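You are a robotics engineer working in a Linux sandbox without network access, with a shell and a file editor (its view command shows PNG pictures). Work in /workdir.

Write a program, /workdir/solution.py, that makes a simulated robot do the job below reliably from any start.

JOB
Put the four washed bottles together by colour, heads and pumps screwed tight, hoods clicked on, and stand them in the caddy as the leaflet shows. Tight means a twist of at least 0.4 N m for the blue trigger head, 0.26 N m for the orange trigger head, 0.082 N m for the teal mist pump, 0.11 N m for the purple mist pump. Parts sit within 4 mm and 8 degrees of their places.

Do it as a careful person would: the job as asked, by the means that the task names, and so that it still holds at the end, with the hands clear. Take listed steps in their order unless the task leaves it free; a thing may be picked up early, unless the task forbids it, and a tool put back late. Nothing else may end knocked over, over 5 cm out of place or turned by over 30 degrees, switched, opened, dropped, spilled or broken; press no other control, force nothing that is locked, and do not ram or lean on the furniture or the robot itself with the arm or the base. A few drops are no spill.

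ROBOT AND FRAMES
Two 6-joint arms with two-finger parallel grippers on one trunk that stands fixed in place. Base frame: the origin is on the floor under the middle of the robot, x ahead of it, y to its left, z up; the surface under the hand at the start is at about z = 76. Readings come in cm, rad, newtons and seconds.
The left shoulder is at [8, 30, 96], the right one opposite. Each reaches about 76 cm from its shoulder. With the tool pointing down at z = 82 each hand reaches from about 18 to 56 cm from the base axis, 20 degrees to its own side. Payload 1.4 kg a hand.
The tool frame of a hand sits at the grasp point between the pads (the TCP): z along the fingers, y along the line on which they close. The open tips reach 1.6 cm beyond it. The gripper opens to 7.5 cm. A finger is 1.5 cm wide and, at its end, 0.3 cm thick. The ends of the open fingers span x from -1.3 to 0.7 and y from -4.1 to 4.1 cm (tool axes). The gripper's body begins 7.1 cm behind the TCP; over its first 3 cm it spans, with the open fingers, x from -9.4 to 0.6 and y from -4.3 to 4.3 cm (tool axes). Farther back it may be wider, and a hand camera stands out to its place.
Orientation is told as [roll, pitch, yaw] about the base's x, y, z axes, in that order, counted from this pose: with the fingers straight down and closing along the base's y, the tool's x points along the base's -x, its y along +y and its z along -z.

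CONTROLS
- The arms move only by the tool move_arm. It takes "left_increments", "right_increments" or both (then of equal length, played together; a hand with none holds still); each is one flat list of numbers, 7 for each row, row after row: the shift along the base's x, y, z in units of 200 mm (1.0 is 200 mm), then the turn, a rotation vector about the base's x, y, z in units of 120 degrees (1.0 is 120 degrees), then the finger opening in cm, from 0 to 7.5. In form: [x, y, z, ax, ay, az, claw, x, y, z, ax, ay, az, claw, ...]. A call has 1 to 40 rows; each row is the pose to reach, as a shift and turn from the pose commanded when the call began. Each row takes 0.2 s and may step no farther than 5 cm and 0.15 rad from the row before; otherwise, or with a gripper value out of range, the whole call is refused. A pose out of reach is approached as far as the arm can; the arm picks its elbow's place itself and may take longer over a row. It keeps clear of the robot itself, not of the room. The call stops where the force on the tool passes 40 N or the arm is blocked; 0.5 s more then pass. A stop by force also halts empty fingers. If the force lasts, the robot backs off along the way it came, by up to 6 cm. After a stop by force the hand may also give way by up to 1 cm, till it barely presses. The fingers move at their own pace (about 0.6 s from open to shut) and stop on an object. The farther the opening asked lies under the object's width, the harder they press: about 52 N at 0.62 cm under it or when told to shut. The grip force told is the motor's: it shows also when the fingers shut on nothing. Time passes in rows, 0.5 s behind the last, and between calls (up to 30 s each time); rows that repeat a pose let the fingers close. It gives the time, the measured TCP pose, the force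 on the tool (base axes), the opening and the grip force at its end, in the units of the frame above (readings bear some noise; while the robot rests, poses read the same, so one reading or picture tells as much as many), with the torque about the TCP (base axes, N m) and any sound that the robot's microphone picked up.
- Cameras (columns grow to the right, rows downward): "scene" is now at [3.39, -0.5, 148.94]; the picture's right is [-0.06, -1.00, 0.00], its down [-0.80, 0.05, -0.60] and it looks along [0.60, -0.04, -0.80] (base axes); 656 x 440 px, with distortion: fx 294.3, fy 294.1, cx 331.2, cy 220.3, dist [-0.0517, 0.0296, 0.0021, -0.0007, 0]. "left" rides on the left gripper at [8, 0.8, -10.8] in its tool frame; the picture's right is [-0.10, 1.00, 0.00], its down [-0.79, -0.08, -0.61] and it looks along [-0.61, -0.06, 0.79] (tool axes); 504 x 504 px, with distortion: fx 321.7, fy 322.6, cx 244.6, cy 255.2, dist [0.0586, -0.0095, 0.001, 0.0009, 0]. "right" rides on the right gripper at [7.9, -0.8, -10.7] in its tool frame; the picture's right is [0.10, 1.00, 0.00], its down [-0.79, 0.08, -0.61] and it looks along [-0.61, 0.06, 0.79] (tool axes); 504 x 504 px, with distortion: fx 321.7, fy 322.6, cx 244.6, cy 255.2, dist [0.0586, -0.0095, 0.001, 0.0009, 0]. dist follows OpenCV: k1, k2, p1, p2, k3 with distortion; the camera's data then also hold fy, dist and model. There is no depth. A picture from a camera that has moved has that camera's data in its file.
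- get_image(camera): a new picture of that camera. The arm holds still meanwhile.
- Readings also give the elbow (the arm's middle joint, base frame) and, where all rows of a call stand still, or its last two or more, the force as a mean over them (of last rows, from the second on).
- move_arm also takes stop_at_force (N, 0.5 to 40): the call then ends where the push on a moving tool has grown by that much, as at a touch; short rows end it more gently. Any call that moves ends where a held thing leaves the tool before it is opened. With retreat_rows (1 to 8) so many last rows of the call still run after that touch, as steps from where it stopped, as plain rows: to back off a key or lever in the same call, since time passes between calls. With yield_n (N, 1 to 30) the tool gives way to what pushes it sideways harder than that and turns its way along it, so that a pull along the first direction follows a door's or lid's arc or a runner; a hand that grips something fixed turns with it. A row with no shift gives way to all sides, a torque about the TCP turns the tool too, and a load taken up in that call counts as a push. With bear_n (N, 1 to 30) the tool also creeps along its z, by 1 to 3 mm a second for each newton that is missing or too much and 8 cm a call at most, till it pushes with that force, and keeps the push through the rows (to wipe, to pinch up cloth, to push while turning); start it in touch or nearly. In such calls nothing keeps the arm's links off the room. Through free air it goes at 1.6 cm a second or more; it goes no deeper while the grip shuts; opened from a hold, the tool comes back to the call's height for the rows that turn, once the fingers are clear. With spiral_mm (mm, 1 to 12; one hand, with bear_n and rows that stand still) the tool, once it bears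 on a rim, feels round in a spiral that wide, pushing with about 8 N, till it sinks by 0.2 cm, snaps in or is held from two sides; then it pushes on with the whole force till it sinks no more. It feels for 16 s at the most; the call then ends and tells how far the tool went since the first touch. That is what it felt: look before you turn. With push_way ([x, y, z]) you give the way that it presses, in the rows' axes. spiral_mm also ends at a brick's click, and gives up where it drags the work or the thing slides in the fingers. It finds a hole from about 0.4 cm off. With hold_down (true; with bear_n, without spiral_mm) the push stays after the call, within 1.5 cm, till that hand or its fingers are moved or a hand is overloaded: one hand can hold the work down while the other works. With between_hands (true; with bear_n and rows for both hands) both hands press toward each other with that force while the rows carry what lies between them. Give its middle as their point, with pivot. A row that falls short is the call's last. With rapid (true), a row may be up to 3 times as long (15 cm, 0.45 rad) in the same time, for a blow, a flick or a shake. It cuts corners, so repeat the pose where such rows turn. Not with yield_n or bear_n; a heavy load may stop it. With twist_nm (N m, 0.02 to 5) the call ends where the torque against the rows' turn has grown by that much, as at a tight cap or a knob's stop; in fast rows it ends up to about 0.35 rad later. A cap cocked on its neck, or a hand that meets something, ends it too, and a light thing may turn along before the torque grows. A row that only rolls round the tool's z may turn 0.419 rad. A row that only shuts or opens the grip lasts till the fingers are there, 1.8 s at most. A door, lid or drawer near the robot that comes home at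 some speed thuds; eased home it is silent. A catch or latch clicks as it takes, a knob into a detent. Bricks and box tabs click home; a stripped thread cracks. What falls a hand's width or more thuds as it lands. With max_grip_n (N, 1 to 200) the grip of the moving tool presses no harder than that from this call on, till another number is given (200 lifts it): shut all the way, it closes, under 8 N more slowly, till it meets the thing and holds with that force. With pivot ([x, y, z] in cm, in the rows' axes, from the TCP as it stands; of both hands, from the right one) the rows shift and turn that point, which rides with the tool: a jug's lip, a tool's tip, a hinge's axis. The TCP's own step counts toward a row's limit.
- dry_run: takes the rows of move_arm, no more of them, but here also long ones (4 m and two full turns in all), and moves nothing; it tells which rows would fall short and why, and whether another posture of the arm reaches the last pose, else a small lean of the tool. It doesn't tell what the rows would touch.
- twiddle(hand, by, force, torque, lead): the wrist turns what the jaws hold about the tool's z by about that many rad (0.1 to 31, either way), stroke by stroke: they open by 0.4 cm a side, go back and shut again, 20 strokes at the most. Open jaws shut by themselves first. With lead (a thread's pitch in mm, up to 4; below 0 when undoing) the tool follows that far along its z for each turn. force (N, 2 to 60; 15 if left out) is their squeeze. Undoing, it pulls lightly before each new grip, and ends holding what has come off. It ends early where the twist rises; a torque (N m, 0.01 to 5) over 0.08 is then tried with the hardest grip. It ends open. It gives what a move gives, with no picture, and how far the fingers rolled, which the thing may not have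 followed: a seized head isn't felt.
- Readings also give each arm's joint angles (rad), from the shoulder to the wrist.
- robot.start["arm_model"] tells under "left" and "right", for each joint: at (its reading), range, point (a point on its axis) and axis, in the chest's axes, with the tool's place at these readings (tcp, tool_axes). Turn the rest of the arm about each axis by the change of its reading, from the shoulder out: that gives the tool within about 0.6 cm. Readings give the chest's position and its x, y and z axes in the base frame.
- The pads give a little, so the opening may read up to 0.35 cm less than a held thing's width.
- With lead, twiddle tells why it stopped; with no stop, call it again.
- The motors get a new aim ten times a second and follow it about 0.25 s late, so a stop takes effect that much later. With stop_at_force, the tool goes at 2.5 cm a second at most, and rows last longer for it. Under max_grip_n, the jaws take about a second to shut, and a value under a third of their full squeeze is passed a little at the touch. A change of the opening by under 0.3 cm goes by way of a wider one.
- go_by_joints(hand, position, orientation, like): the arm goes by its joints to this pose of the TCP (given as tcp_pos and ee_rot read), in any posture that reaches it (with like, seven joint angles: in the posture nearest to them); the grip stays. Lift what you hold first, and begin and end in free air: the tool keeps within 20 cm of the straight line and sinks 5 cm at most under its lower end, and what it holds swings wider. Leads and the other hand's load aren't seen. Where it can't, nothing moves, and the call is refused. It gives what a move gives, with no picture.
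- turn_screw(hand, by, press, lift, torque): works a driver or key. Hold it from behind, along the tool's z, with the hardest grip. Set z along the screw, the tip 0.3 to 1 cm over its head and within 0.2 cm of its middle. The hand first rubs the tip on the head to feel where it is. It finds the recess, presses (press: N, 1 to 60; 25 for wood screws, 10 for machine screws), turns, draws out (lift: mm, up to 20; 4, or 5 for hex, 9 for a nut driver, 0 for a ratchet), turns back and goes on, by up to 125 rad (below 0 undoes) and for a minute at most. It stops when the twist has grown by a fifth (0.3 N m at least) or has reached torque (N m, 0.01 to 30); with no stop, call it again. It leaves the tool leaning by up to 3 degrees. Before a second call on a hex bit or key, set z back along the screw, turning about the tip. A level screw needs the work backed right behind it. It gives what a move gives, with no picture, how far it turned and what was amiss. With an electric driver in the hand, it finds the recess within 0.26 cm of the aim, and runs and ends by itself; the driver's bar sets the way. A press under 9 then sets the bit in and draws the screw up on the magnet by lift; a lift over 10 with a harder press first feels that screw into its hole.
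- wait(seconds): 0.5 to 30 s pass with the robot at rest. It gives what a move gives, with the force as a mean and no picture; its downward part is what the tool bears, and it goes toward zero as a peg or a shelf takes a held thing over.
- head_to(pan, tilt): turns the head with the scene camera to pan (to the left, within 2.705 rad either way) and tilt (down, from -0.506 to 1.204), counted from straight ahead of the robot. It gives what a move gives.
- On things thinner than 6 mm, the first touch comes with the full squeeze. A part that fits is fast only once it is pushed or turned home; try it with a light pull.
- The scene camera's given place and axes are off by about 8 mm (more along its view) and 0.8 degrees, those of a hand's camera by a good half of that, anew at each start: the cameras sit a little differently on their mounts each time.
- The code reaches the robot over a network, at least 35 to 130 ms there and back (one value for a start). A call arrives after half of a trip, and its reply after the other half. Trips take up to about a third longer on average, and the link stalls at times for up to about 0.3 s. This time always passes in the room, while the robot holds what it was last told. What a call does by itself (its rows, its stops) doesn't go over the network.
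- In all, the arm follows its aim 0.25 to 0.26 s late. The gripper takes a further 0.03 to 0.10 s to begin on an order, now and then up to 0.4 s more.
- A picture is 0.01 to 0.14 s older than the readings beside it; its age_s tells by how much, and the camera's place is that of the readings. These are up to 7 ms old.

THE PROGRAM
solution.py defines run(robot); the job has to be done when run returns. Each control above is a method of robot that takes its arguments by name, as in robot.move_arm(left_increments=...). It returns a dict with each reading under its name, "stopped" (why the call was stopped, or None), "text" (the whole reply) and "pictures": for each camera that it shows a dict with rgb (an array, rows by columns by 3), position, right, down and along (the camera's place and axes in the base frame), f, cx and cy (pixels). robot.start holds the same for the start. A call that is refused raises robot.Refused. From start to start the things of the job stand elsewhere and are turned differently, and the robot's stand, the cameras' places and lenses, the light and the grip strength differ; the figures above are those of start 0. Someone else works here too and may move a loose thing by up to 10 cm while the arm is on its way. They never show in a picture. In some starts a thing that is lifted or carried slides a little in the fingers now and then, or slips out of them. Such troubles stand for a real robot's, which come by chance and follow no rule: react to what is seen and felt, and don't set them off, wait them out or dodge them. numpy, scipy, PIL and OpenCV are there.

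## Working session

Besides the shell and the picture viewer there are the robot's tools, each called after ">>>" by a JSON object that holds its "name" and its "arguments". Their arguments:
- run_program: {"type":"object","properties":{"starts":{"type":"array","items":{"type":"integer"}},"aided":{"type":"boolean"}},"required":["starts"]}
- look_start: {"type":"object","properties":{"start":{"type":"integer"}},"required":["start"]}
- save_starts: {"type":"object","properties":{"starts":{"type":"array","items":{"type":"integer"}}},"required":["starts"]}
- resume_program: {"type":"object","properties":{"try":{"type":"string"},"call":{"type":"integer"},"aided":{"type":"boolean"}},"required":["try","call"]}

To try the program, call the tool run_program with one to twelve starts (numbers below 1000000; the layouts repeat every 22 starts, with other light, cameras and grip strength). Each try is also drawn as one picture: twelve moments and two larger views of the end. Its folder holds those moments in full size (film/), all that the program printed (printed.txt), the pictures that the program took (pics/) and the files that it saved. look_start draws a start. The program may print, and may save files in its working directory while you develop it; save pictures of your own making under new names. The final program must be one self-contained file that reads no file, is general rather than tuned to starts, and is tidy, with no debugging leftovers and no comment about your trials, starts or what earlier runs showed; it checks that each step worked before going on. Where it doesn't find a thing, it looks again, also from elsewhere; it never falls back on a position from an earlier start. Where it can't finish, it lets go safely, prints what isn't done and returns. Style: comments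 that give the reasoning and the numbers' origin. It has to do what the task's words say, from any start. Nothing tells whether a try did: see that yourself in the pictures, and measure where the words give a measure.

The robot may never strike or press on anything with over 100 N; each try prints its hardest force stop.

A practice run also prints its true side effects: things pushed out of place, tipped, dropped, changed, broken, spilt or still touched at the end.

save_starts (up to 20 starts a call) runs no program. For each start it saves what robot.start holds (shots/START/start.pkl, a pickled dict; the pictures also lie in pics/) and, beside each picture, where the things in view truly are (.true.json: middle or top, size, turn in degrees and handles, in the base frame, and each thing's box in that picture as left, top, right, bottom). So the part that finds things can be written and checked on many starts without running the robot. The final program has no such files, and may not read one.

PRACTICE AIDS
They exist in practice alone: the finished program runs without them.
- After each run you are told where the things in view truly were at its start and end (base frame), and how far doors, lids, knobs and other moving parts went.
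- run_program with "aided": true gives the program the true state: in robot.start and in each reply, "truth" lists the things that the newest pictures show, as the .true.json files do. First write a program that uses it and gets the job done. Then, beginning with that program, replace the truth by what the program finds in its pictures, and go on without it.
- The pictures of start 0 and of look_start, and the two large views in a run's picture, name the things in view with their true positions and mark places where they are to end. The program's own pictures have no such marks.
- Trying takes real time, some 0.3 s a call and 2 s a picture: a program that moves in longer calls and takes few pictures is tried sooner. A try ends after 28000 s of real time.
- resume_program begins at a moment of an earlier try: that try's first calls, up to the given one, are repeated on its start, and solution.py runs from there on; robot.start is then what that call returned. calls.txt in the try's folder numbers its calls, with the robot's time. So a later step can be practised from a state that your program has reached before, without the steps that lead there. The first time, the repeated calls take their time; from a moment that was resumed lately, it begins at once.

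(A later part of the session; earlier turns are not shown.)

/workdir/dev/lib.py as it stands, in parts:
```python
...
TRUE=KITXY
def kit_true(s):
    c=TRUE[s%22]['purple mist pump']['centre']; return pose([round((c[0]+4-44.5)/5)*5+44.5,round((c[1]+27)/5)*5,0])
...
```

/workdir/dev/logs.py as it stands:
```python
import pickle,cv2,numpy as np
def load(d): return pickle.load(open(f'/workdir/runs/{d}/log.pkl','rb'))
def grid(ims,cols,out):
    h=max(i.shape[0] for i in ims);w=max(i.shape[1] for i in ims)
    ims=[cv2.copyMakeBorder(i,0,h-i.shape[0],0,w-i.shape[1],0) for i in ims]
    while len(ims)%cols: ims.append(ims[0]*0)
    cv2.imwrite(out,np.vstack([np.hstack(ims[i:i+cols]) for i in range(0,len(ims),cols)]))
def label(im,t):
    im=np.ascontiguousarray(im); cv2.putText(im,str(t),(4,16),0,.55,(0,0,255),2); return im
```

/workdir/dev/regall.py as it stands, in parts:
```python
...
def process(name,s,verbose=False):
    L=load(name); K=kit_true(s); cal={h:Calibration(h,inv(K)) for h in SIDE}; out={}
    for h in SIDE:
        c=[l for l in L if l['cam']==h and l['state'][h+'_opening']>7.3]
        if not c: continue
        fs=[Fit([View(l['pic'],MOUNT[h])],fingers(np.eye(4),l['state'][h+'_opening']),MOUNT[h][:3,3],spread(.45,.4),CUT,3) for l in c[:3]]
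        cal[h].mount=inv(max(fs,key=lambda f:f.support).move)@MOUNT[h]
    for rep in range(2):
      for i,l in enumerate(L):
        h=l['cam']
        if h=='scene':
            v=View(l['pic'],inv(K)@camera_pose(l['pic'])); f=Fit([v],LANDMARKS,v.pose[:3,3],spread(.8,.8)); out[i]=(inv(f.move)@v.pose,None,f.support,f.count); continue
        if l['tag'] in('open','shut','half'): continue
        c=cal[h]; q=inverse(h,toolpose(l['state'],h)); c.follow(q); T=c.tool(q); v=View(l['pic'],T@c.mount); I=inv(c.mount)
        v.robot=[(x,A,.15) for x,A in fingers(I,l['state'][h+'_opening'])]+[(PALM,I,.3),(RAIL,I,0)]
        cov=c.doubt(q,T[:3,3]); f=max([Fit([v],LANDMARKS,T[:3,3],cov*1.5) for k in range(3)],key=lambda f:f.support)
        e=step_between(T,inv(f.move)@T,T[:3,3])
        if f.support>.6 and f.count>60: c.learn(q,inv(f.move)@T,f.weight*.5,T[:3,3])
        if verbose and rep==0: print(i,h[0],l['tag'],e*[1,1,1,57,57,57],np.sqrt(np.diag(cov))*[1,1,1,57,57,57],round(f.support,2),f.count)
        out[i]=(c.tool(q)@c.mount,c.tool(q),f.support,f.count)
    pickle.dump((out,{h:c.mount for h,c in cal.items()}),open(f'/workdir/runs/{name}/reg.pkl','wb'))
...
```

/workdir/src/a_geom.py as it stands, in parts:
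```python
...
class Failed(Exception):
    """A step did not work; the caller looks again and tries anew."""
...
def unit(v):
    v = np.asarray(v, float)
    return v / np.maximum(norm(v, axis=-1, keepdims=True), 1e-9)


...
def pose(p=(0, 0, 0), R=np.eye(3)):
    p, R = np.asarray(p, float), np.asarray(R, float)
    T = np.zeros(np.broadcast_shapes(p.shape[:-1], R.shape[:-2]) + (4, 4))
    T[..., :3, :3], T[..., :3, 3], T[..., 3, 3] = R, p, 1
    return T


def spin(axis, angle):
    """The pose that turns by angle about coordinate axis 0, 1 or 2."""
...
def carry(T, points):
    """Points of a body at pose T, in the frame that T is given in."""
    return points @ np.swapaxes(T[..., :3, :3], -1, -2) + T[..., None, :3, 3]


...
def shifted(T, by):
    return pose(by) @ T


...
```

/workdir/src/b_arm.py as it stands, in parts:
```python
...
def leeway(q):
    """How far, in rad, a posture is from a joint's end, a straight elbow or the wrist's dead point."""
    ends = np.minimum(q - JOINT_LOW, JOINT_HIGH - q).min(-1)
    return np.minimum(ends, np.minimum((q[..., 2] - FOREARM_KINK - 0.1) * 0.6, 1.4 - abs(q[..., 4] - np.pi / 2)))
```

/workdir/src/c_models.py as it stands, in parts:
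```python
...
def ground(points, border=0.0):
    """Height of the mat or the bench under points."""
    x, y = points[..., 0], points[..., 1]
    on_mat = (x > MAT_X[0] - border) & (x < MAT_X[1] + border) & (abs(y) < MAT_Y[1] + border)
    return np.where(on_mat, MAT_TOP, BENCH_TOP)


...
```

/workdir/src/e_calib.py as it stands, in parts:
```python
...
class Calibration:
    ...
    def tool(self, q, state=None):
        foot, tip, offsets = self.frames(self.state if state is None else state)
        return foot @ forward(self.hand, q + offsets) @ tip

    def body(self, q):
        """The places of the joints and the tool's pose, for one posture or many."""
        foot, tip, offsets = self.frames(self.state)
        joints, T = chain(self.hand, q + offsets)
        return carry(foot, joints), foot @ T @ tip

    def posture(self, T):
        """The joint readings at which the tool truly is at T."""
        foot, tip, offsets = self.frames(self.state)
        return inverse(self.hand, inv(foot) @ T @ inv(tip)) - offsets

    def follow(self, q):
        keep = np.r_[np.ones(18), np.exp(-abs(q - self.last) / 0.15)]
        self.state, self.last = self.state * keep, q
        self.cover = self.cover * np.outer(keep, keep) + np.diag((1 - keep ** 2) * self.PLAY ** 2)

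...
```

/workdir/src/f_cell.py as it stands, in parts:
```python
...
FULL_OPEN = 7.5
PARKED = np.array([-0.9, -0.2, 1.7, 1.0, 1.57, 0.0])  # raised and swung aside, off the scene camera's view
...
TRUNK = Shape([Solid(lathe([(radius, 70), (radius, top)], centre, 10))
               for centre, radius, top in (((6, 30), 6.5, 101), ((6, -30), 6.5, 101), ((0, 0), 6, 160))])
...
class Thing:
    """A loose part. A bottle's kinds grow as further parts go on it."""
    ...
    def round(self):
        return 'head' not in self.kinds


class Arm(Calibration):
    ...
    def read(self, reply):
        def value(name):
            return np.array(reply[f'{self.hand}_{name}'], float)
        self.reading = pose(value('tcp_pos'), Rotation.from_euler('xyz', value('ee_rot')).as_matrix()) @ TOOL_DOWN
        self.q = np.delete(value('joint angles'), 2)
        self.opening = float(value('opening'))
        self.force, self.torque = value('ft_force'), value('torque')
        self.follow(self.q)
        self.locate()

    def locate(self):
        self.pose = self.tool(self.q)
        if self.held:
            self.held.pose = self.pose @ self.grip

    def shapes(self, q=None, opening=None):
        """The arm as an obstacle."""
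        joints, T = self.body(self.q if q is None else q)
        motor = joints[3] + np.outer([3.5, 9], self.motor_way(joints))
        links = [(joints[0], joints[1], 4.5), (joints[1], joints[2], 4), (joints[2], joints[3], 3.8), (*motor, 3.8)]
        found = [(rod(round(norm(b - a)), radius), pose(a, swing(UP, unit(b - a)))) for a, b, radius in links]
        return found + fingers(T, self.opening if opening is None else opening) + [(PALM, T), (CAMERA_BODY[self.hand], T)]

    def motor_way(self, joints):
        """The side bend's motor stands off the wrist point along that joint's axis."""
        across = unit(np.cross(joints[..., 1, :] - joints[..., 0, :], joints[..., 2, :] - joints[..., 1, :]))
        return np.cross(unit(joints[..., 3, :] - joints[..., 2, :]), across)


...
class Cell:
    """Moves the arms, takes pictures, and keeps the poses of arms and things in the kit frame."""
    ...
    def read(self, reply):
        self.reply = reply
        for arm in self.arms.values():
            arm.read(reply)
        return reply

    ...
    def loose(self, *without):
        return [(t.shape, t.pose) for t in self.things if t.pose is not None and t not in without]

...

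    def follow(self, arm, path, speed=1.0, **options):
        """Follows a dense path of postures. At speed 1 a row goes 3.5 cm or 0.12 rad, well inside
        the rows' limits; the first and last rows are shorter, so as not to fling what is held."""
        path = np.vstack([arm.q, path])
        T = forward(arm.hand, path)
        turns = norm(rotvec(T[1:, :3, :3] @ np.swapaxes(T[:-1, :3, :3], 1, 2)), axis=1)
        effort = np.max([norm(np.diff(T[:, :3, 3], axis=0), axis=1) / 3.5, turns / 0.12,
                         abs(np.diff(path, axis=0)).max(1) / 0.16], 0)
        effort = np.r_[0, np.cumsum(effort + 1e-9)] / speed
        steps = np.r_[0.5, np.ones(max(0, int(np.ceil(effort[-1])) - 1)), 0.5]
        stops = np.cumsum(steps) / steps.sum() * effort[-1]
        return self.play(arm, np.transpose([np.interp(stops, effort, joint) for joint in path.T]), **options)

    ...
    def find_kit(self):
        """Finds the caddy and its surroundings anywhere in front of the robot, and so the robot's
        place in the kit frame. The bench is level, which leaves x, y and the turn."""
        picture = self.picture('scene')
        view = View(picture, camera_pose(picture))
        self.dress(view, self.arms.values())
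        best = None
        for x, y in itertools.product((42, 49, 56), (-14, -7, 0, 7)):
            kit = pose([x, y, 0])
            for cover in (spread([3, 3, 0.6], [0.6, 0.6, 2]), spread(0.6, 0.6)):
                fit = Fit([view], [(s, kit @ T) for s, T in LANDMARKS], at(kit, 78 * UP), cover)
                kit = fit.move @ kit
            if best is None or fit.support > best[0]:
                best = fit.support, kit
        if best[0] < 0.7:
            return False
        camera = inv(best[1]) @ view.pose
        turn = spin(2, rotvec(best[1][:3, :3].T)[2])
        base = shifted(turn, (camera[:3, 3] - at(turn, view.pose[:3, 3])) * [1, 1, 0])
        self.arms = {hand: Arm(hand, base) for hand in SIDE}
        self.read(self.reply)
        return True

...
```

```bash
cd /workdir; cat > src/g_plan.py <<'E'


# ---------------------------------------------------------------------------------------------
# Room for an arm, and ways through it
# ---------------------------------------------------------------------------------------------

@lru_cache(None)
def probes(hand):
    """Points over a hand, the way each moves as the fingers open, and the margin each keeps.
    They lie closest at the fingertips; the margin grows with their spacing."""
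    groups = [(PALM.skin(1.5), 0), (CAMERA_BODY[hand].skin(1.2), 0)]
    for side, shape in FINGERS.items():
        groups += [(solid.skin(spacing), side) for solid, spacing in zip(shape.solids, (0.4, 0.8, 1.2))]
    points = np.vstack([p for p, _ in groups])
    sides = np.concatenate([np.full(len(p), side) for p, side in groups])
    return points, np.outer(sides, [0, 0.5, 0]), np.clip(-0.07 * (points[:, 2] + 1), 0, 0.7)


def hand_points(hand, T, opening):
    points, slide, margin = probes(hand)
    return carry(T, points + np.multiply.outer(opening, slide)), margin


def gaps(points, obstacles, reach, floor=True):
    flat = points.reshape(-1, 3)
    found = np.minimum(flat[:, 2] - ground(flat, 0.2), reach) if floor else np.full(len(flat), reach)
    low, high = flat.min(0) - reach, flat.max(0) + reach
    for shape, T in obstacles:
        corners = carry(T, shape.corners)
        if (corners.max(0) > low).all() and (corners.min(0) < high).all():
            found = np.minimum(found, shape.gap(T, flat, reach))
    return found.reshape(points.shape[:-1])


def clearance(arm, q, opening, obstacles, load=None):
    """The least distance, up to 2 cm, of the arm from obstacles and bench in each of the postures q.
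    load is a held shape with its pose in the tool frame."""
    joints, T = arm.body(q)
    obstacles = obstacles + [(TRUNK, arm.base)]
    points, margin = hand_points(arm.hand, T, opening)
    least = (gaps(points, obstacles, 2.7) - margin).min(-1)
    # Balls stand for the wrist, the motor beside it and the forearm.
    wrist, bend, elbow = joints[:, 3], joints[:, 2], joints[:, 1]
    balls = [wrist + k * arm.motor_way(joints) for k in (0, 4, 6.5)] + [(wrist + bend) / 2 + 4 * arm.motor_way(joints)]
    balls += [bend + k * (elbow - bend) for k in (0, 0.2, 0.4, 0.6)]
    least = np.minimum(least, gaps(np.stack(balls, 1), obstacles, 6.3).min(-1) - 4.3)
    if load:
        least = np.minimum(least, gaps(carry(T @ load[1], load[0].skin(0.7)), obstacles, 2).min(-1))
    return np.minimum(least, 2)


def above_bench(T, opening):
    """A quick first test for many tool poses: the height of the hand's outermost corners."""
    corners = np.array([[-0.6, 0.2, 1.4], [0.7, 0.2, 1.4], [-9.5, 2.4, -6], [0.8, 2.4, -6]])
    corners = corners + np.multiply.outer(opening, [[0, 0.5, 0]])
    rest = np.broadcast_to([[10, 0, -10.8], [7, 0, -9.5]], corners.shape[:-2] + (2, 3))
    points = carry(T, np.concatenate([corners, corners * [1, -1, 1], rest], -2))
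    return (points[..., 2] - ground(points)).min(-1)


def densely(waypoints):
    """A path through postures in steps of about a centimetre at the hand."""
    return np.vstack([np.linspace(a, b, int(norm((b - a) * [45, 45, 35, 25, 18, 10])) + 2)
                      for a, b in zip(waypoints, waypoints[1:])])


def find_path(arm, start, goal, opening, obstacles, load=None):
    """A clear way between two postures: straight if it can be, else lifted by as little as will
    do, else by way of a random posture. Near its ends it may be as tight as they are."""
    def clear(waypoints):
        path = densely(waypoints)
        count = np.arange(len(path))
        need = np.minimum(1.2, np.minimum(ends[0] + 0.08 * count, ends[1] + 0.08 * count[::-1]) - 0.15)
        for part in (count[3::6], count):
            if len(part) and (clearance(arm, path[part], opening, obstacles, load) < need[part]).any():
                return None
        return path

    def raised(q, height):
        for back in np.linspace(0, 1, 6):  # the higher it goes, the less far the arm reaches
            T = arm.tool(q)
            inward = unit((arm.body(q)[0][0] - T[:3, 3]) * [1, 1, 0])
            lifted = arm.posture(shifted(T, height * (UP + back * inward)))
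            if leeway(lifted) > 0.05:
                return lifted
        return q + [0, -0.02 * height, 0, 0, 0, 0]

    def choices():
        yield [start, goal]
        for height in (3, 6, 10, 15):
            first, last, middle = (raised(q, height) for q in (start, goal, (start + goal) / 2))
            yield from ([start, middle, goal], [start, first, goal], [start, last, goal],
                        [start, first, last, goal], [start, first, raised((first + last) / 2, 5), last, goal])
        for k in range(150):
            first, last = raised(start, RNG.uniform(0, 14)), raised(goal, RNG.uniform(0, 14))
            middle = first + RNG.uniform(0.2, 0.8) * (last - first) + RNG.normal(0, 0.15 + k / 400, 6)
            if leeway(middle) > 0.05:
                yield [start, first, middle, last, goal] if k % 3 else [start, middle, goal]

    ends = clearance(arm, np.array([start, goal]), opening, obstacles, load)
    return next((path for path in map(clear, choices()) if path is not None), None)


def surroundings(cell, arm, *without):
    return FIXTURES + cell.loose(arm.held, *without) + cell.other(arm).shapes()


def travel(cell, arm, goal, speed=1.0):
    load = (arm.held.shape, arm.grip) if arm.held else None
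    path = find_path(arm, arm.q, goal, arm.opening, surroundings(cell, arm), load)
    if path is None:
        raise Failed(f'no clear way for the {arm.hand} arm')
    stopped = cell.follow(arm, path, speed * (0.7 if load else 1))
    if stopped:
        raise Failed(f'the {arm.hand} arm stopped on its way: {stopped}')


def park(cell, *arms):
    for arm in arms:
        if abs(arm.q - PARKED).max() > 0.1:
            travel(cell, arm, PARKED)


# ---------------------------------------------------------------------------------------------
# Choosing a grasp that works both where a thing is and where it is to go
# ---------------------------------------------------------------------------------------------

BACK = 4.5  # the straight part of an approach or retreat
HANDLE_COST = {'neck': 1.0, 'tube': 2.0}


class Grasps:
    """Random grasps round a shape's axis: tool (the tool's pose in the shape's frame), the width
    between the pads, the opening to come in with, and a merit. lean is the range of the angle
    between the fingers and the way down the axis."""

    def __init__(self, shape, count, handles=None, lean=(-np.pi, np.pi)):
        usable = [h for h in shape.handles if handles is None or h[0] in handles]
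        what, low, high, self.width = (np.array(column)[RNG_index] for RNG_index in [RNG.integers(len(usable), size=count)]
                                       for column in zip(*usable))
        turn = np.where(what == 'shroud', np.pi * RNG.integers(2, size=count), RNG.uniform(0, 2 * np.pi, count))
        z, lean = RNG.uniform(low, high), RNG.uniform(*lean, count)
        contact = np.c_[RNG.uniform(-0.7, 0.1, count) * abs(np.sin(lean)), np.zeros(count), RNG.uniform(-1.2, 0.9, count)]
        self.tool = pose(np.outer(z, UP)) @ spin(2, turn) @ spin(1, lean) @ TOOL_DOWN @ pose(-contact)
        self.opening = np.minimum(self.width + RNG.choice([0.6, 0.9, 1.4, 2.2], count), FULL_OPEN)
        # A round handle touches a pad along a line. The longer that is, the less the thing can
        # swivel; the deeper inside the pad, the less a small error matters.
        line = z[:, None] + np.linspace(-2, 2, 21)
        x, _, ahead = np.moveaxis(carry(inv(self.tool), line[..., None] * UP), -1, 0)
        depth = np.min([1.4 - ahead, 0.7 - x, 0.77 * (x + 0.6) + 0.64 * (1.4 - ahead), x + 1.9, ahead + 2.6], 0)
        depth[(line < low[:, None]) | (line > high[:, None])] = 0
        length, depth = 0.2 * (depth > 0.1).sum(1), depth.max(1)
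        self.merit = (0.6 * np.minimum(length, 2.2) + 2.5 * np.minimum(depth, 0.7)
                      - np.array([HANDLE_COST.get(w, 0) for w in what]))
        self.what = what
        self.keep((length > 0.7) & (depth > 0.35))

    def keep(self, which):
        for name, column in vars(self).items():
            setattr(self, name, column[which])

    def fits(self, hand, shape, i):
        """How far the open fingers stay from the rest of the thing on their way in; below zero
        if they would hit it, or shut on anything but the handle."""
        def least(T, opening):
            points, margin = hand_points(hand, T, opening)
            return (gaps(points, [(shape, HOME)], 1.5, False) - margin / 2).min(-1)
        found = np.min([least(backed(self.tool[i], back), self.opening[i]) for back in (0, 1.2, 2.8)], 0)
        return np.where(least(self.tool[i], self.width[i] + 0.2) < -0.03, -1, found)


def backed(T, by):
    return T @ pose([0, 0, -by])


def ways_out(cell, thing):
    """Lists of shifts that take a thing from where it rests into the open, the simplest first."""
    if thing.kinds[0] in TUBE and thing.pose[2, 2] > 0.98 and thing.pose[2, 3] > 83:
        return [[(TUBE[thing.kinds[0]] + 0.9) * UP]]  # it hangs by its tube in a rack or a neck
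    if thing.kinds[0] == 'body' and CADDY.gap(HOME, thing.pose[None, :3, 3] + UP)[0] < 0:
        return [[5 * UP]]
    obstacles = FIXTURES + cell.loose(thing)
    skin = carry(thing.pose, thing.shape.skin(0.4))
    allowed = np.minimum(gaps(skin, obstacles, 1) - 0.08, 0.2)

    def free(shifts):
        corners = [np.zeros(3)] + shifts + [shifts[-1] + 10 * UP]
        steps = np.vstack([np.linspace(a, b, int(norm(b - a) / 0.5) + 2)[1:] for a, b in zip(corners, corners[1:])])
        return all((gaps(skin + part[:, None], obstacles, 1) >= allowed).all() for part in (steps[::5], steps))
    found = [[3 * UP]] if free([3 * UP]) else []
    for distance in (1.5, 3, 5, 8, 11) if not found else ():
        for a in np.arange(16) * np.pi / 8:
            aside = distance * np.array([np.cos(a), np.sin(a), 0])
            for rise in (0.3, 1.2):
                shifts = [rise * UP, aside + rise * UP, aside + 3 * UP]
                if free(shifts):
                    found.append(shifts)
                    break
        if len(found) > 3:
            break
    return found[:8]


def reachable(arm, T, opening, shifts):
    """Leeway of the arm at tool poses T, backed off from them and at each shift; -1 if too low."""
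    found = np.where(above_bench(T, opening) > 0.2, leeway(arm.posture(T)), -1)
    for other in [lambda A: backed(A, BACK)] + [lambda A, by=by: shifted(A, by) for by in shifts]:
        i = np.flatnonzero(found > 0.06)
        found[i] = np.minimum(found[i], leeway(arm.posture(other(T[i]))))
    return found


def room(arm, T, opening, width, shifts, obstacles):
    """Clearance of the open hand coming in to T, and of the shut one along the shifts."""
    found = np.full(len(T), 2.0)
    corners = [np.zeros(3)] + shifts
    stages = [(backed(T, back), opening) for back in (0, 1.5, 3, BACK)]
    stages += [(shifted(T, by), width) for a, b in zip(corners, corners[1:])
               for by in np.linspace(a, b, int(norm(b - a) / 1.6) + 2)[1:]]
    for poses, jaws in stages:
        i = np.flatnonzero(found > 0.1)
        if len(i):
            found[i] = np.minimum(found[i], clearance(arm, arm.posture(poses[i]), jaws[i], obstacles))
    return found


def comfort(leeways, gap):
    return 5 * np.minimum(leeways, 0.3) + 4 * np.minimum(gap, 0.4) + 0.7 * np.minimum(gap, 1)


class Pick:
    """One way to take a thing, and perhaps to put it somewhere."""

    def __init__(self, arm, grasps, i, shifts, merit):
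        self.arm, self.shifts, self.merit, self.goal = arm, shifts, merit, None
        self.tool, self.width, self.opening, self.what = grasps.tool[i], grasps.width[i], grasps.opening[i], grasps.what[i]


def find_picks(arm, shape, T, ways, obstacles, grasps, wanted=60, extra=None):
    """The best grasps that can take a shape from pose T. extra is a merit for each grasp."""
    tools, picks = T @ grasps.tool, []
    merits = grasps.merit + (0 if extra is None else extra(tools))
    for shifts in ways:
        leeways = np.full(len(tools), -1.0)
        leeways[merits > -9] = reachable(arm, tools[merits > -9], grasps.opening[merits > -9], shifts)
        order = np.argsort(-(merits + comfort(leeways, above_bench(tools, grasps.opening)) + RNG.uniform(0, 1, len(tools))))
        order, before = order[leeways[order] > 0.06][:2400], len(picks)
        for i in np.array_split(order, len(order) // 120 + 1) if len(order) else ():
            gap = clearance(arm, arm.posture(tools[i]), grasps.opening[i], obstacles)
            i = i[gap > 0.1]
            if len(i):
                gap = grasps.fits(arm.hand, shape, i)
                i, gap = i[gap > 0.15], gap[gap > 0.15]
            if len(i):
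                gap = np.minimum(gap, room(arm, tools[i], grasps.opening[i], grasps.width[i], shifts, obstacles))
                picks += [Pick(arm, grasps, k, shifts, merits[k] + comfort(leeways[k], g)) for k, g in zip(i, gap) if g > 0.12]
            if len(picks) - before >= wanted:
                break
        if len(picks) >= wanted:
            break
    return sorted(picks, key=lambda p: -p.merit)


class Goal:
    """Poses at any of which a thing may be set down from drop cm above, and a merit for each."""

    def __init__(self, poses, drop, merits=0.0):
        self.poses, self.drop = poses.reshape(-1, 4, 4), drop
        self.merits = np.zeros(len(self.poses)) + merits


def turned(T, count=24):
    """The poses T, each turned about its own z in even steps."""
    return (T.reshape(-1, 1, 4, 4) @ spin(2, np.arange(count) * 2 * np.pi / count)).reshape(-1, 4, 4)


def find_places(arm, tools, openings, widths, goal, obstacles, budget=600):
    """For each grasp, the best pose of the goal that it can set the thing at, and that one's merit."""
    T = (goal.poses[None] @ tools[:, None]).reshape(-1, 4, 4)
    grasp, place = np.divmod(np.arange(len(T)), len(goal.poses))
    shifts = [goal.drop * UP]
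    leeways = reachable(arm, T, openings[grasp], shifts)
    order = np.argsort(-(comfort(leeways, 0) + goal.merits[place] + RNG.uniform(0, 1, len(T))))
    order = order[leeways[order] > 0.06][:4 * budget]
    best, merits = np.zeros(len(tools), int), np.full(len(tools), -np.inf)
    for k, i in enumerate(np.array_split(order, len(order) // 120 + 1) if len(order) else ()):
        if k * 120 > budget and merits.max() > -np.inf:
            break
        gap = room(arm, T[i], openings[grasp[i]], widths[grasp[i]], shifts, obstacles)
        for j, g in zip(i, gap):
            merit = comfort(leeways[j], g) + goal.merits[place[j]]
            if g > 0.15 and merit > merits[grasp[j]]:
                best[grasp[j]], merits[grasp[j]] = place[j], merit
    return best, merits


def find_transfer(cell, thing, goal, start=None, obstacles=None, handles=None):
    """The best Pick, with its goal pose, that takes a thing to the goal in one grasp, or None."""
    ways = ways_out(cell, thing) if start is None else [[3 * UP]]
    start = thing.pose if start is None else start
    obstacles = FIXTURES + cell.loose(thing) if obstacles is None else obstacles
    found = []
    for arm in cell.arms.values():
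        grasps = Grasps(thing.shape, 40000, handles)
        grasps.keep(reachable(arm, start @ grasps.tool, grasps.opening, []) > 0.06)
        # Grasps that reach none of a sample of the goal's poses are not worth a closer look.
        some = goal.poses[RNG.permutation(len(goal.poses))[:24]]
        grasps.keep(np.arange(min(len(grasps.tool), 90000 // len(some))))
        if not len(grasps.tool):
            continue
        there = reachable(arm, (some[:, None] @ grasps.tool).reshape(-1, 4, 4), np.tile(grasps.opening, len(some)),
                          [goal.drop * UP]).reshape(len(some), -1).max(0)
        grasps.merit += 3 * np.minimum(there, 0.3)
        grasps.keep(there > 0.06)
        if len(goal.poses) == 1 and len(grasps.tool):
            grasps.keep(clearance(arm, arm.posture(some[0] @ grasps.tool), grasps.opening, obstacles) > 0.15)
        picks = find_picks(arm, thing.shape, start, ways, obstacles, grasps) if len(grasps.tool) else []
        if picks:
            places, merits = find_places(arm, *(np.array([getattr(p, name) for p in picks])
                                                for name in ('tool', 'opening', 'width')), goal, obstacles)
            for pick, place, merit in zip(picks, places, merits):
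                pick.goal, pick.merit = goal.poses[place], pick.merit + merit
            found += [p for p in picks if p.merit > -np.inf]
    return max(found, key=lambda p: p.merit, default=None)
E
python - <<'E'
p='/workdir/src/g_plan.py'; s=open(p).read()
s=s.replace("""        what, low, high, self.width = (np.array(column)[RNG_index] for RNG_index in [RNG.integers(len(usable), size=count)]
                                       for column in zip(*usable))
""","""        chosen = RNG.integers(len(usable), size=count)
        what, low, high, self.width = (np.array(column)[chosen] for column in zip(*usable))
""")
open(p,'w').write(s)
p='/workdir/src/f_cell.py'; s=open(p).read()
s=s.replace("(-14, -7, 0, 7)","(-19, -12, -5, 2, 9)").replace("    def follow(self, arm, path, speed=1.0","    def follow(self, arm, path, speed=1.0")
open(p,'w').write(s)
p='/workdir/src/e_calib.py'; s=open(p).read()
s=s.replace("def follow(self, q)","def moved_to(self, q)"); open(p,'w').write(s)
p='/workdir/src/f_cell.py'; s=open(p).read()
s=s.replace("self.follow(self.q)","self.moved_to(self.q)"); open(p,'w').write(s)
E
cd dev; sed -i 's/c.follow(q)/c.moved_to(q)/' regall.py
cat >> lib.py <<'E'
NAMES={'body':lambda c:f"{c} {'sprayer' if c in('blue','orange') else 'mister'} body",'head':lambda c:f'{c} trigger head','pump':lambda c:f'{c} mist pump','hood':lambda c:f'{c} spray hood'}
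def upright_pose(o,kind,K):
    c=at(inv(K),o['centre']); z=o['foot_top_z'][0]
    if kind in('body','hood'): return pose([c[0],c[1],ground(c) if z<76.8 else z])
    if kind=='pump': return pose([c[0],c[1],o['foot_top_z'][1]-3.2])
    T=pose([c[0],c[1],o['foot_top_z'][1]-5.3])@spin(2,np.pi+o['yaw']*DEG); return T@pose([-.6,0,0])
class FakeRobot:
    def __init__(s,start): s.start=pickle.load(open(f'/workdir/shots/{start}/start.pkl','rb'))
def fake_cell(s):
    cell=Cell(FakeRobot(s)); K=kit_true(s); cell.arms={h:Arm(h,inv(K)) for h in SIDE}; cell.read(cell.reply)
    for a in cell.arms.values(): a.q=PARKED.copy(); a.locate()
    for c in CLOSURE:
        for k in ('body',CLOSURE[c])+(('hood',) if CLOSURE[c]=='pump' else ()):
            t=Thing(c,k); o=TRUE[s%22][NAMES[k](c)]; cell.things.append(t)
            if o.get('tilt',9)<2: t.pose=upright_pose(o,k,K)
    return cell
def getthing(cell,c,k): return [t for t in cell.things if t.colour==c and t.kinds[0]==k][0]
def desc(p,T):
    if p is None: return None
    f=lambda A:f"tilt{np.degrees(np.arccos(-A[2,2])):.0f} az{np.degrees(np.arctan2(A[1,2],A[0,2])):.0f} p{A[:3,3].round(1)} lw{leeway(p.arm.posture(A)):.2f}"
    return f"{p.arm.hand} {p.what} m{p.merit:.1f} op+{p.opening-p.width:.1f} z{p.tool[2,3]:.1f} | {f(T@p.tool)}"+(f" -> {f(p.goal@p.tool)}" if p.goal is not None else '')
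E
cat > t4.py <<'E'
from lib import *
for s in (15,20,0):
  cell=fake_cell(s); print('start',s)
  for c in CLOSURE:
    b=getthing(cell,c,'body'); t=time.time()
    p=find_transfer(cell,b,Goal(turned(pose([-11,-8,76.6])),3)); print(c,'station',desc(p,b.pose),round(time.time()-t,1))
  for c in CLOSURE: getthing(cell,c,'body').pose=None
  for c in CLOSURE:
    b=getthing(cell,c,'body'); b.pose=pose([-11,-8,76.6]); h=getthing(cell,c,CLOSURE[c]); k=CLOSURE[c]
    if h.pose is not None:
        t=time.time(); p=find_transfer(cell,h,Goal(turned(b.pose@pose([0,0,SEAT[k]+.4])),BODIES[c][2]-SEAT[k]+TUBE[k]+.5)); print(c,k,desc(p,h.pose),round(time.time()-t,1))
    h.pose=None; b.kinds+=(k,)
    if k=='pump':
        h=getthing(cell,c,'hood');t=time.time(); p=find_transfer(cell,h,Goal(turned(b.pose@pose([0,0,HOOD_SEAT])),3)); print(c,'hood',desc(p,h.pose),round(time.time()-t,1)); h.pose=None; b.kinds+=('hood',)
    G=pose([0,HOLES[c][0],77.1])@spin(2,np.pi/2); b.pose=b.pose@spin(2,np.pi/2)
    t=time.time(); p=find_transfer(cell,b,Goal(turned(G) if b.round else G,4.5)); print(c,'caddy',desc(p,b.pose),round(time.time()-t,1)); b.pose=G
E
python t4.py
```

```text
start 15
teal station left body m11.6 op+2.2 z3.9 | tilt45 az-84 p[-15.8 -10.6  80.5] lw0.56 -> tilt45 az-69 p[-11.   -8.   80.5] lw0.60 2.1
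purple station right body m11.6 op+2.2 z5.1 | tilt26 az-12 p[-8.2 22.5 81.7] lw0.58 -> tilt26 az18 p[-11.5  -8.1  81.7] lw0.53 1.8
blue station left body m11.3 op+1.9 z5.4 | tilt50 az-62 p[ 9.1 13.9 82. ] lw0.70 -> tilt50 az-107 p[-10.9  -7.6  82. ] lw0.46 1.8
orange station left body m11.5 op+2.2 z5.6 | tilt50 az-74 p[-14.8  15.7  82.2] lw0.57 -> tilt50 az-104 p[-10.9  -7.4  82.2] lw0.50 2.0
teal pump right collar m10.3 op+2.2 z1.9 | tilt0 az62 p[ -4.1 -20.3  86.3] lw0.28 -> tilt0 az-148 p[-11.   -8.   86.6] lw0.64 2.2
teal hood right hood m10.8 op+2.2 z2.9 | tilt22 az87 p[-12.1 -22.8  79.5] lw0.80 -> tilt22 az102 p[-11.   -8.   88.7] lw0.57 1.3
teal caddy left body m11.2 op+2.2 z5.0 | tilt56 az-96 p[-10.9  -7.3  81.6] lw0.65 -> tilt56 az-81 p[-0.1  3.5 82.1] lw0.75 1.8
purple pump right collar m10.3 op+1.4 z1.9 | tilt21 az55 p[ -4.  -27.   86.3] lw0.49 -> tilt21 az-50 p[-11.   -8.   86.7] lw0.39 2.2
purple hood right hood m10.9 op+2.2 z2.5 | tilt50 az17 p[ -9.9 -31.6  79.1] lw0.56 -> tilt50 az77 p[-11.1  -8.5  88.3] lw0.53 1.2
purple caddy right body m11.4 op+2.2 z5.4 | tilt43 az-54 p[-11.3  -7.5  82. ] lw0.58 -> tilt43 az51 p[-0.4 -3.3 82.5] lw0.83 1.7
blue head right shroud m11.2 op+2.2 z3.7 | tilt63 az-0 p[  6.6 -20.   90.3] lw0.71 -> tilt63 az-30 p[-10.9  -8.   91. ] lw0.41 1.5
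blue caddy left shroud m11.2 op+2.2 z14.2 | tilt68 az-90 p[-11.   -8.   90.8] lw0.76 -> tilt68 az-90 p[-0.  10.2 91.3] lw0.45 2.9
orange caddy right collar m11.2 op+2.2 z11.0 | tilt34 az82 p[-11.1  -8.4  87.6] lw0.70 -> tilt34 az82 p[ -0.1 -10.6  88.1] lw0.61 3.5
start 20
teal station left body m11.6 op+2.2 z5.3 | tilt20 az-65 p[-14.4  22.6  81.9] lw1.01 -> tilt20 az-20 p[-11.4  -7.8  81.9] lw0.37 1.7
purple station left body m11.6 op+2.2 z3.9 | tilt36 az39 p[-12.4  16.   80.5] lw0.82 -> tilt36 az-111 p[-11.1  -8.4  80.5] lw0.37 1.8
blue station right body m11.5 op+1.9 z4.6 | tilt34 az-28 p[-11.8   5.6  81.2] lw0.41 -> tilt34 az-43 p[-10.9  -8.1  81.2] lw0.49 2.1
orange station left body m11.6 op+2.2 z5.0 | tilt48 az-25 p[ 5.1 23.1 81.6] lw0.83 -> tilt48 az-25 p[-10.9  -8.   81.6] lw0.84 1.0
teal pump right collar m10.1 op+0.9 z1.9 | tilt15 az-33 p[ -4.2 -19.9  86.3] lw0.57 -> tilt15 az-3 p[-11.2  -8.   86.7] lw0.66 2.1
teal hood right hood m10.8 op+2.2 z2.4 | tilt31 az-48 p[-15.6 -13.3  79. ] lw0.57 -> tilt31 az102 p[-11.   -8.   88.2] lw0.46 1.4
teal caddy left body m11.4 op+2.2 z5.3 | tilt47 az10 p[-11.7  -8.1  81.9] lw0.60 -> tilt47 az10 p[-0.7  2.7 82.4] lw0.66 1.2
purple pump right collar m10.3 op+1.4 z1.5 | tilt70 az31 p[ -4.5 -27.3  85.9] lw0.62 -> tilt70 az31 p[-11.5  -8.3  86.3] lw0.47 1.9
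purple hood right hood m10.9 op+2.2 z2.3 | tilt50 az10 p[-10.6 -30.3  78.9] lw0.49 -> tilt50 az-5 p[-11.6  -7.9  88.1] lw0.82 1.0
purple caddy right body m11.3 op+2.2 z6.0 | tilt34 az18 p[-11.2  -8.1  82.6] lw1.00 -> tilt34 az63 p[-0.1 -3.  83.1] lw0.49 1.5
blue head right shroud m11.2 op+2.2 z4.6 | tilt41 az-0 p[  6.1 -20.   91.2] lw0.59 -> tilt41 az30 p[-11.4  -8.2  91.8] lw0.99 1.1
blue caddy left shroud m11.2 op+2.2 z14.5 | tilt59 az-90 p[-11.   -8.3  91.1] lw0.62 -> tilt59 az-90 p[-0.   9.9 91.6] lw0.39 1.6
orange caddy right shroud m11.2 op+2.2 z14.5 | tilt59 az90 p[-11.   -7.9  91.1] lw0.42 -> tilt59 az90 p[  0.  -10.1  91.6] lw0.39 2.0
start 0
teal station left body m11.6 op+2.2 z5.3 | tilt15 az-126 p[-14.8   6.2  81.9] lw0.66 -> tilt15 az-126 p[-11.1  -8.2  81.9] lw0.42 1.9
purple station left body m11.6 op+2.2 z5.3 | tilt48 az38 p[-8.  34.9 81.9] lw0.56 -> tilt48 az-7 p[-11.3  -8.   81.9] lw0.78 1.0
blue station left body m11.5 op+1.9 z5.3 | tilt32 az77 p[-7.5 21.5 81.9] lw0.63 -> tilt32 az-118 p[-10.9  -7.8  81.9] lw0.36 1.9
orange station left body m11.4 op+2.2 z5.5 | tilt48 az-65 p[ 0.5 35.8 82.1] lw0.56 -> tilt48 az25 p[-10.3  -7.7  82.1] lw0.48 1.3
teal pump right collar m10.3 op+2.2 z1.9 | tilt12 az-52 p[ -4.1 -19.9  86.3] lw0.59 -> tilt12 az68 p[-11.   -8.1  86.7] lw0.70 2.5
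teal hood right hood m10.8 op+2.2 z2.7 | tilt25 az67 p[-14.1 -13.7  79.3] lw0.81 -> tilt25 az-38 p[-11.3  -7.7  88.5] lw0.59 1.9
teal caddy right body m11.6 op+2.2 z5.4 | tilt57 az0 p[-11.7  -8.   82. ] lw0.59 -> tilt57 az30 p[-0.6  2.4 82.5] lw0.95 1.8
purple pump right collar m10.3 op+2.2 z1.8 | tilt52 az83 p[ -4.  -27.4  86.2] lw0.52 -> tilt52 az-37 p[-11.3  -7.8  86.6] lw0.50 2.2
purple hood left hood m10.9 op+2.2 z2.5 | tilt45 az-24 p[-16.6 -23.1  79.1] lw0.46 -> tilt45 az6 p[-11.5  -8.1  88.3] lw0.65 1.7
purple caddy right body m11.4 op+2.2 z5.6 | tilt32 az50 p[-11.3  -8.4  82.2] lw0.89 -> tilt32 az65 p[-0.2 -3.2 82.7] lw0.66 1.9
blue head right shroud m11.2 op+2.2 z4.6 | tilt37 az-0 p[  6.2 -20.   91.2] lw0.70 -> tilt37 az75 p[-11.1  -8.3  91.8] lw0.94 1.4
blue caddy left shroud m11.2 op+2.2 z14.1 | tilt58 az-90 p[-11.   -8.7  90.7] lw0.69 -> tilt58 az-90 p[-0.   9.5 91.2] lw0.43 1.9
orange caddy right shroud m11.2 op+2.2 z14.5 | tilt40 az90 p[-11.   -7.8  91.1] lw0.77 -> tilt40 az90 p[  0.  -10.   91.6] lw0.53 2.5
```

```bash
cd /workdir; ls; ls src dev runs; wc -l src/*.py
```

```text
dev
pics
runs
shots
solution.py
src
start0
v
dev:
__pycache__
ba.py
err.pkl
err.py
err2.py
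err3.py
err_a.pkl
ex.py
fing.py
fing2.py
kin.py
kit.py
kit2.py
kit3.py
lib.py
logs.py
mont.py
parts.py
reg0.pkl
reg1.pkl
regall.py
t1.py
t2.py
t3.py
t4.py
t5.py
t6.py

runs:
003_start2
004_start0
005_start0
006_start13
006_start14
006_start3
007_start3
008_start3
009_start12
009_start13
009_start15
009_start2
009_start20
009_start7

src:
a_geom.py
b_arm.py
c_models.py
d_view.py
e_calib.py
f_cell.py
g_plan.py
  251 src/a_geom.py
   58 src/b_arm.py
  139 src/c_models.py
  173 src/d_view.py
   62 src/e_calib.py
  212 src/f_cell.py
  324 src/g_plan.py
 1219 total
```

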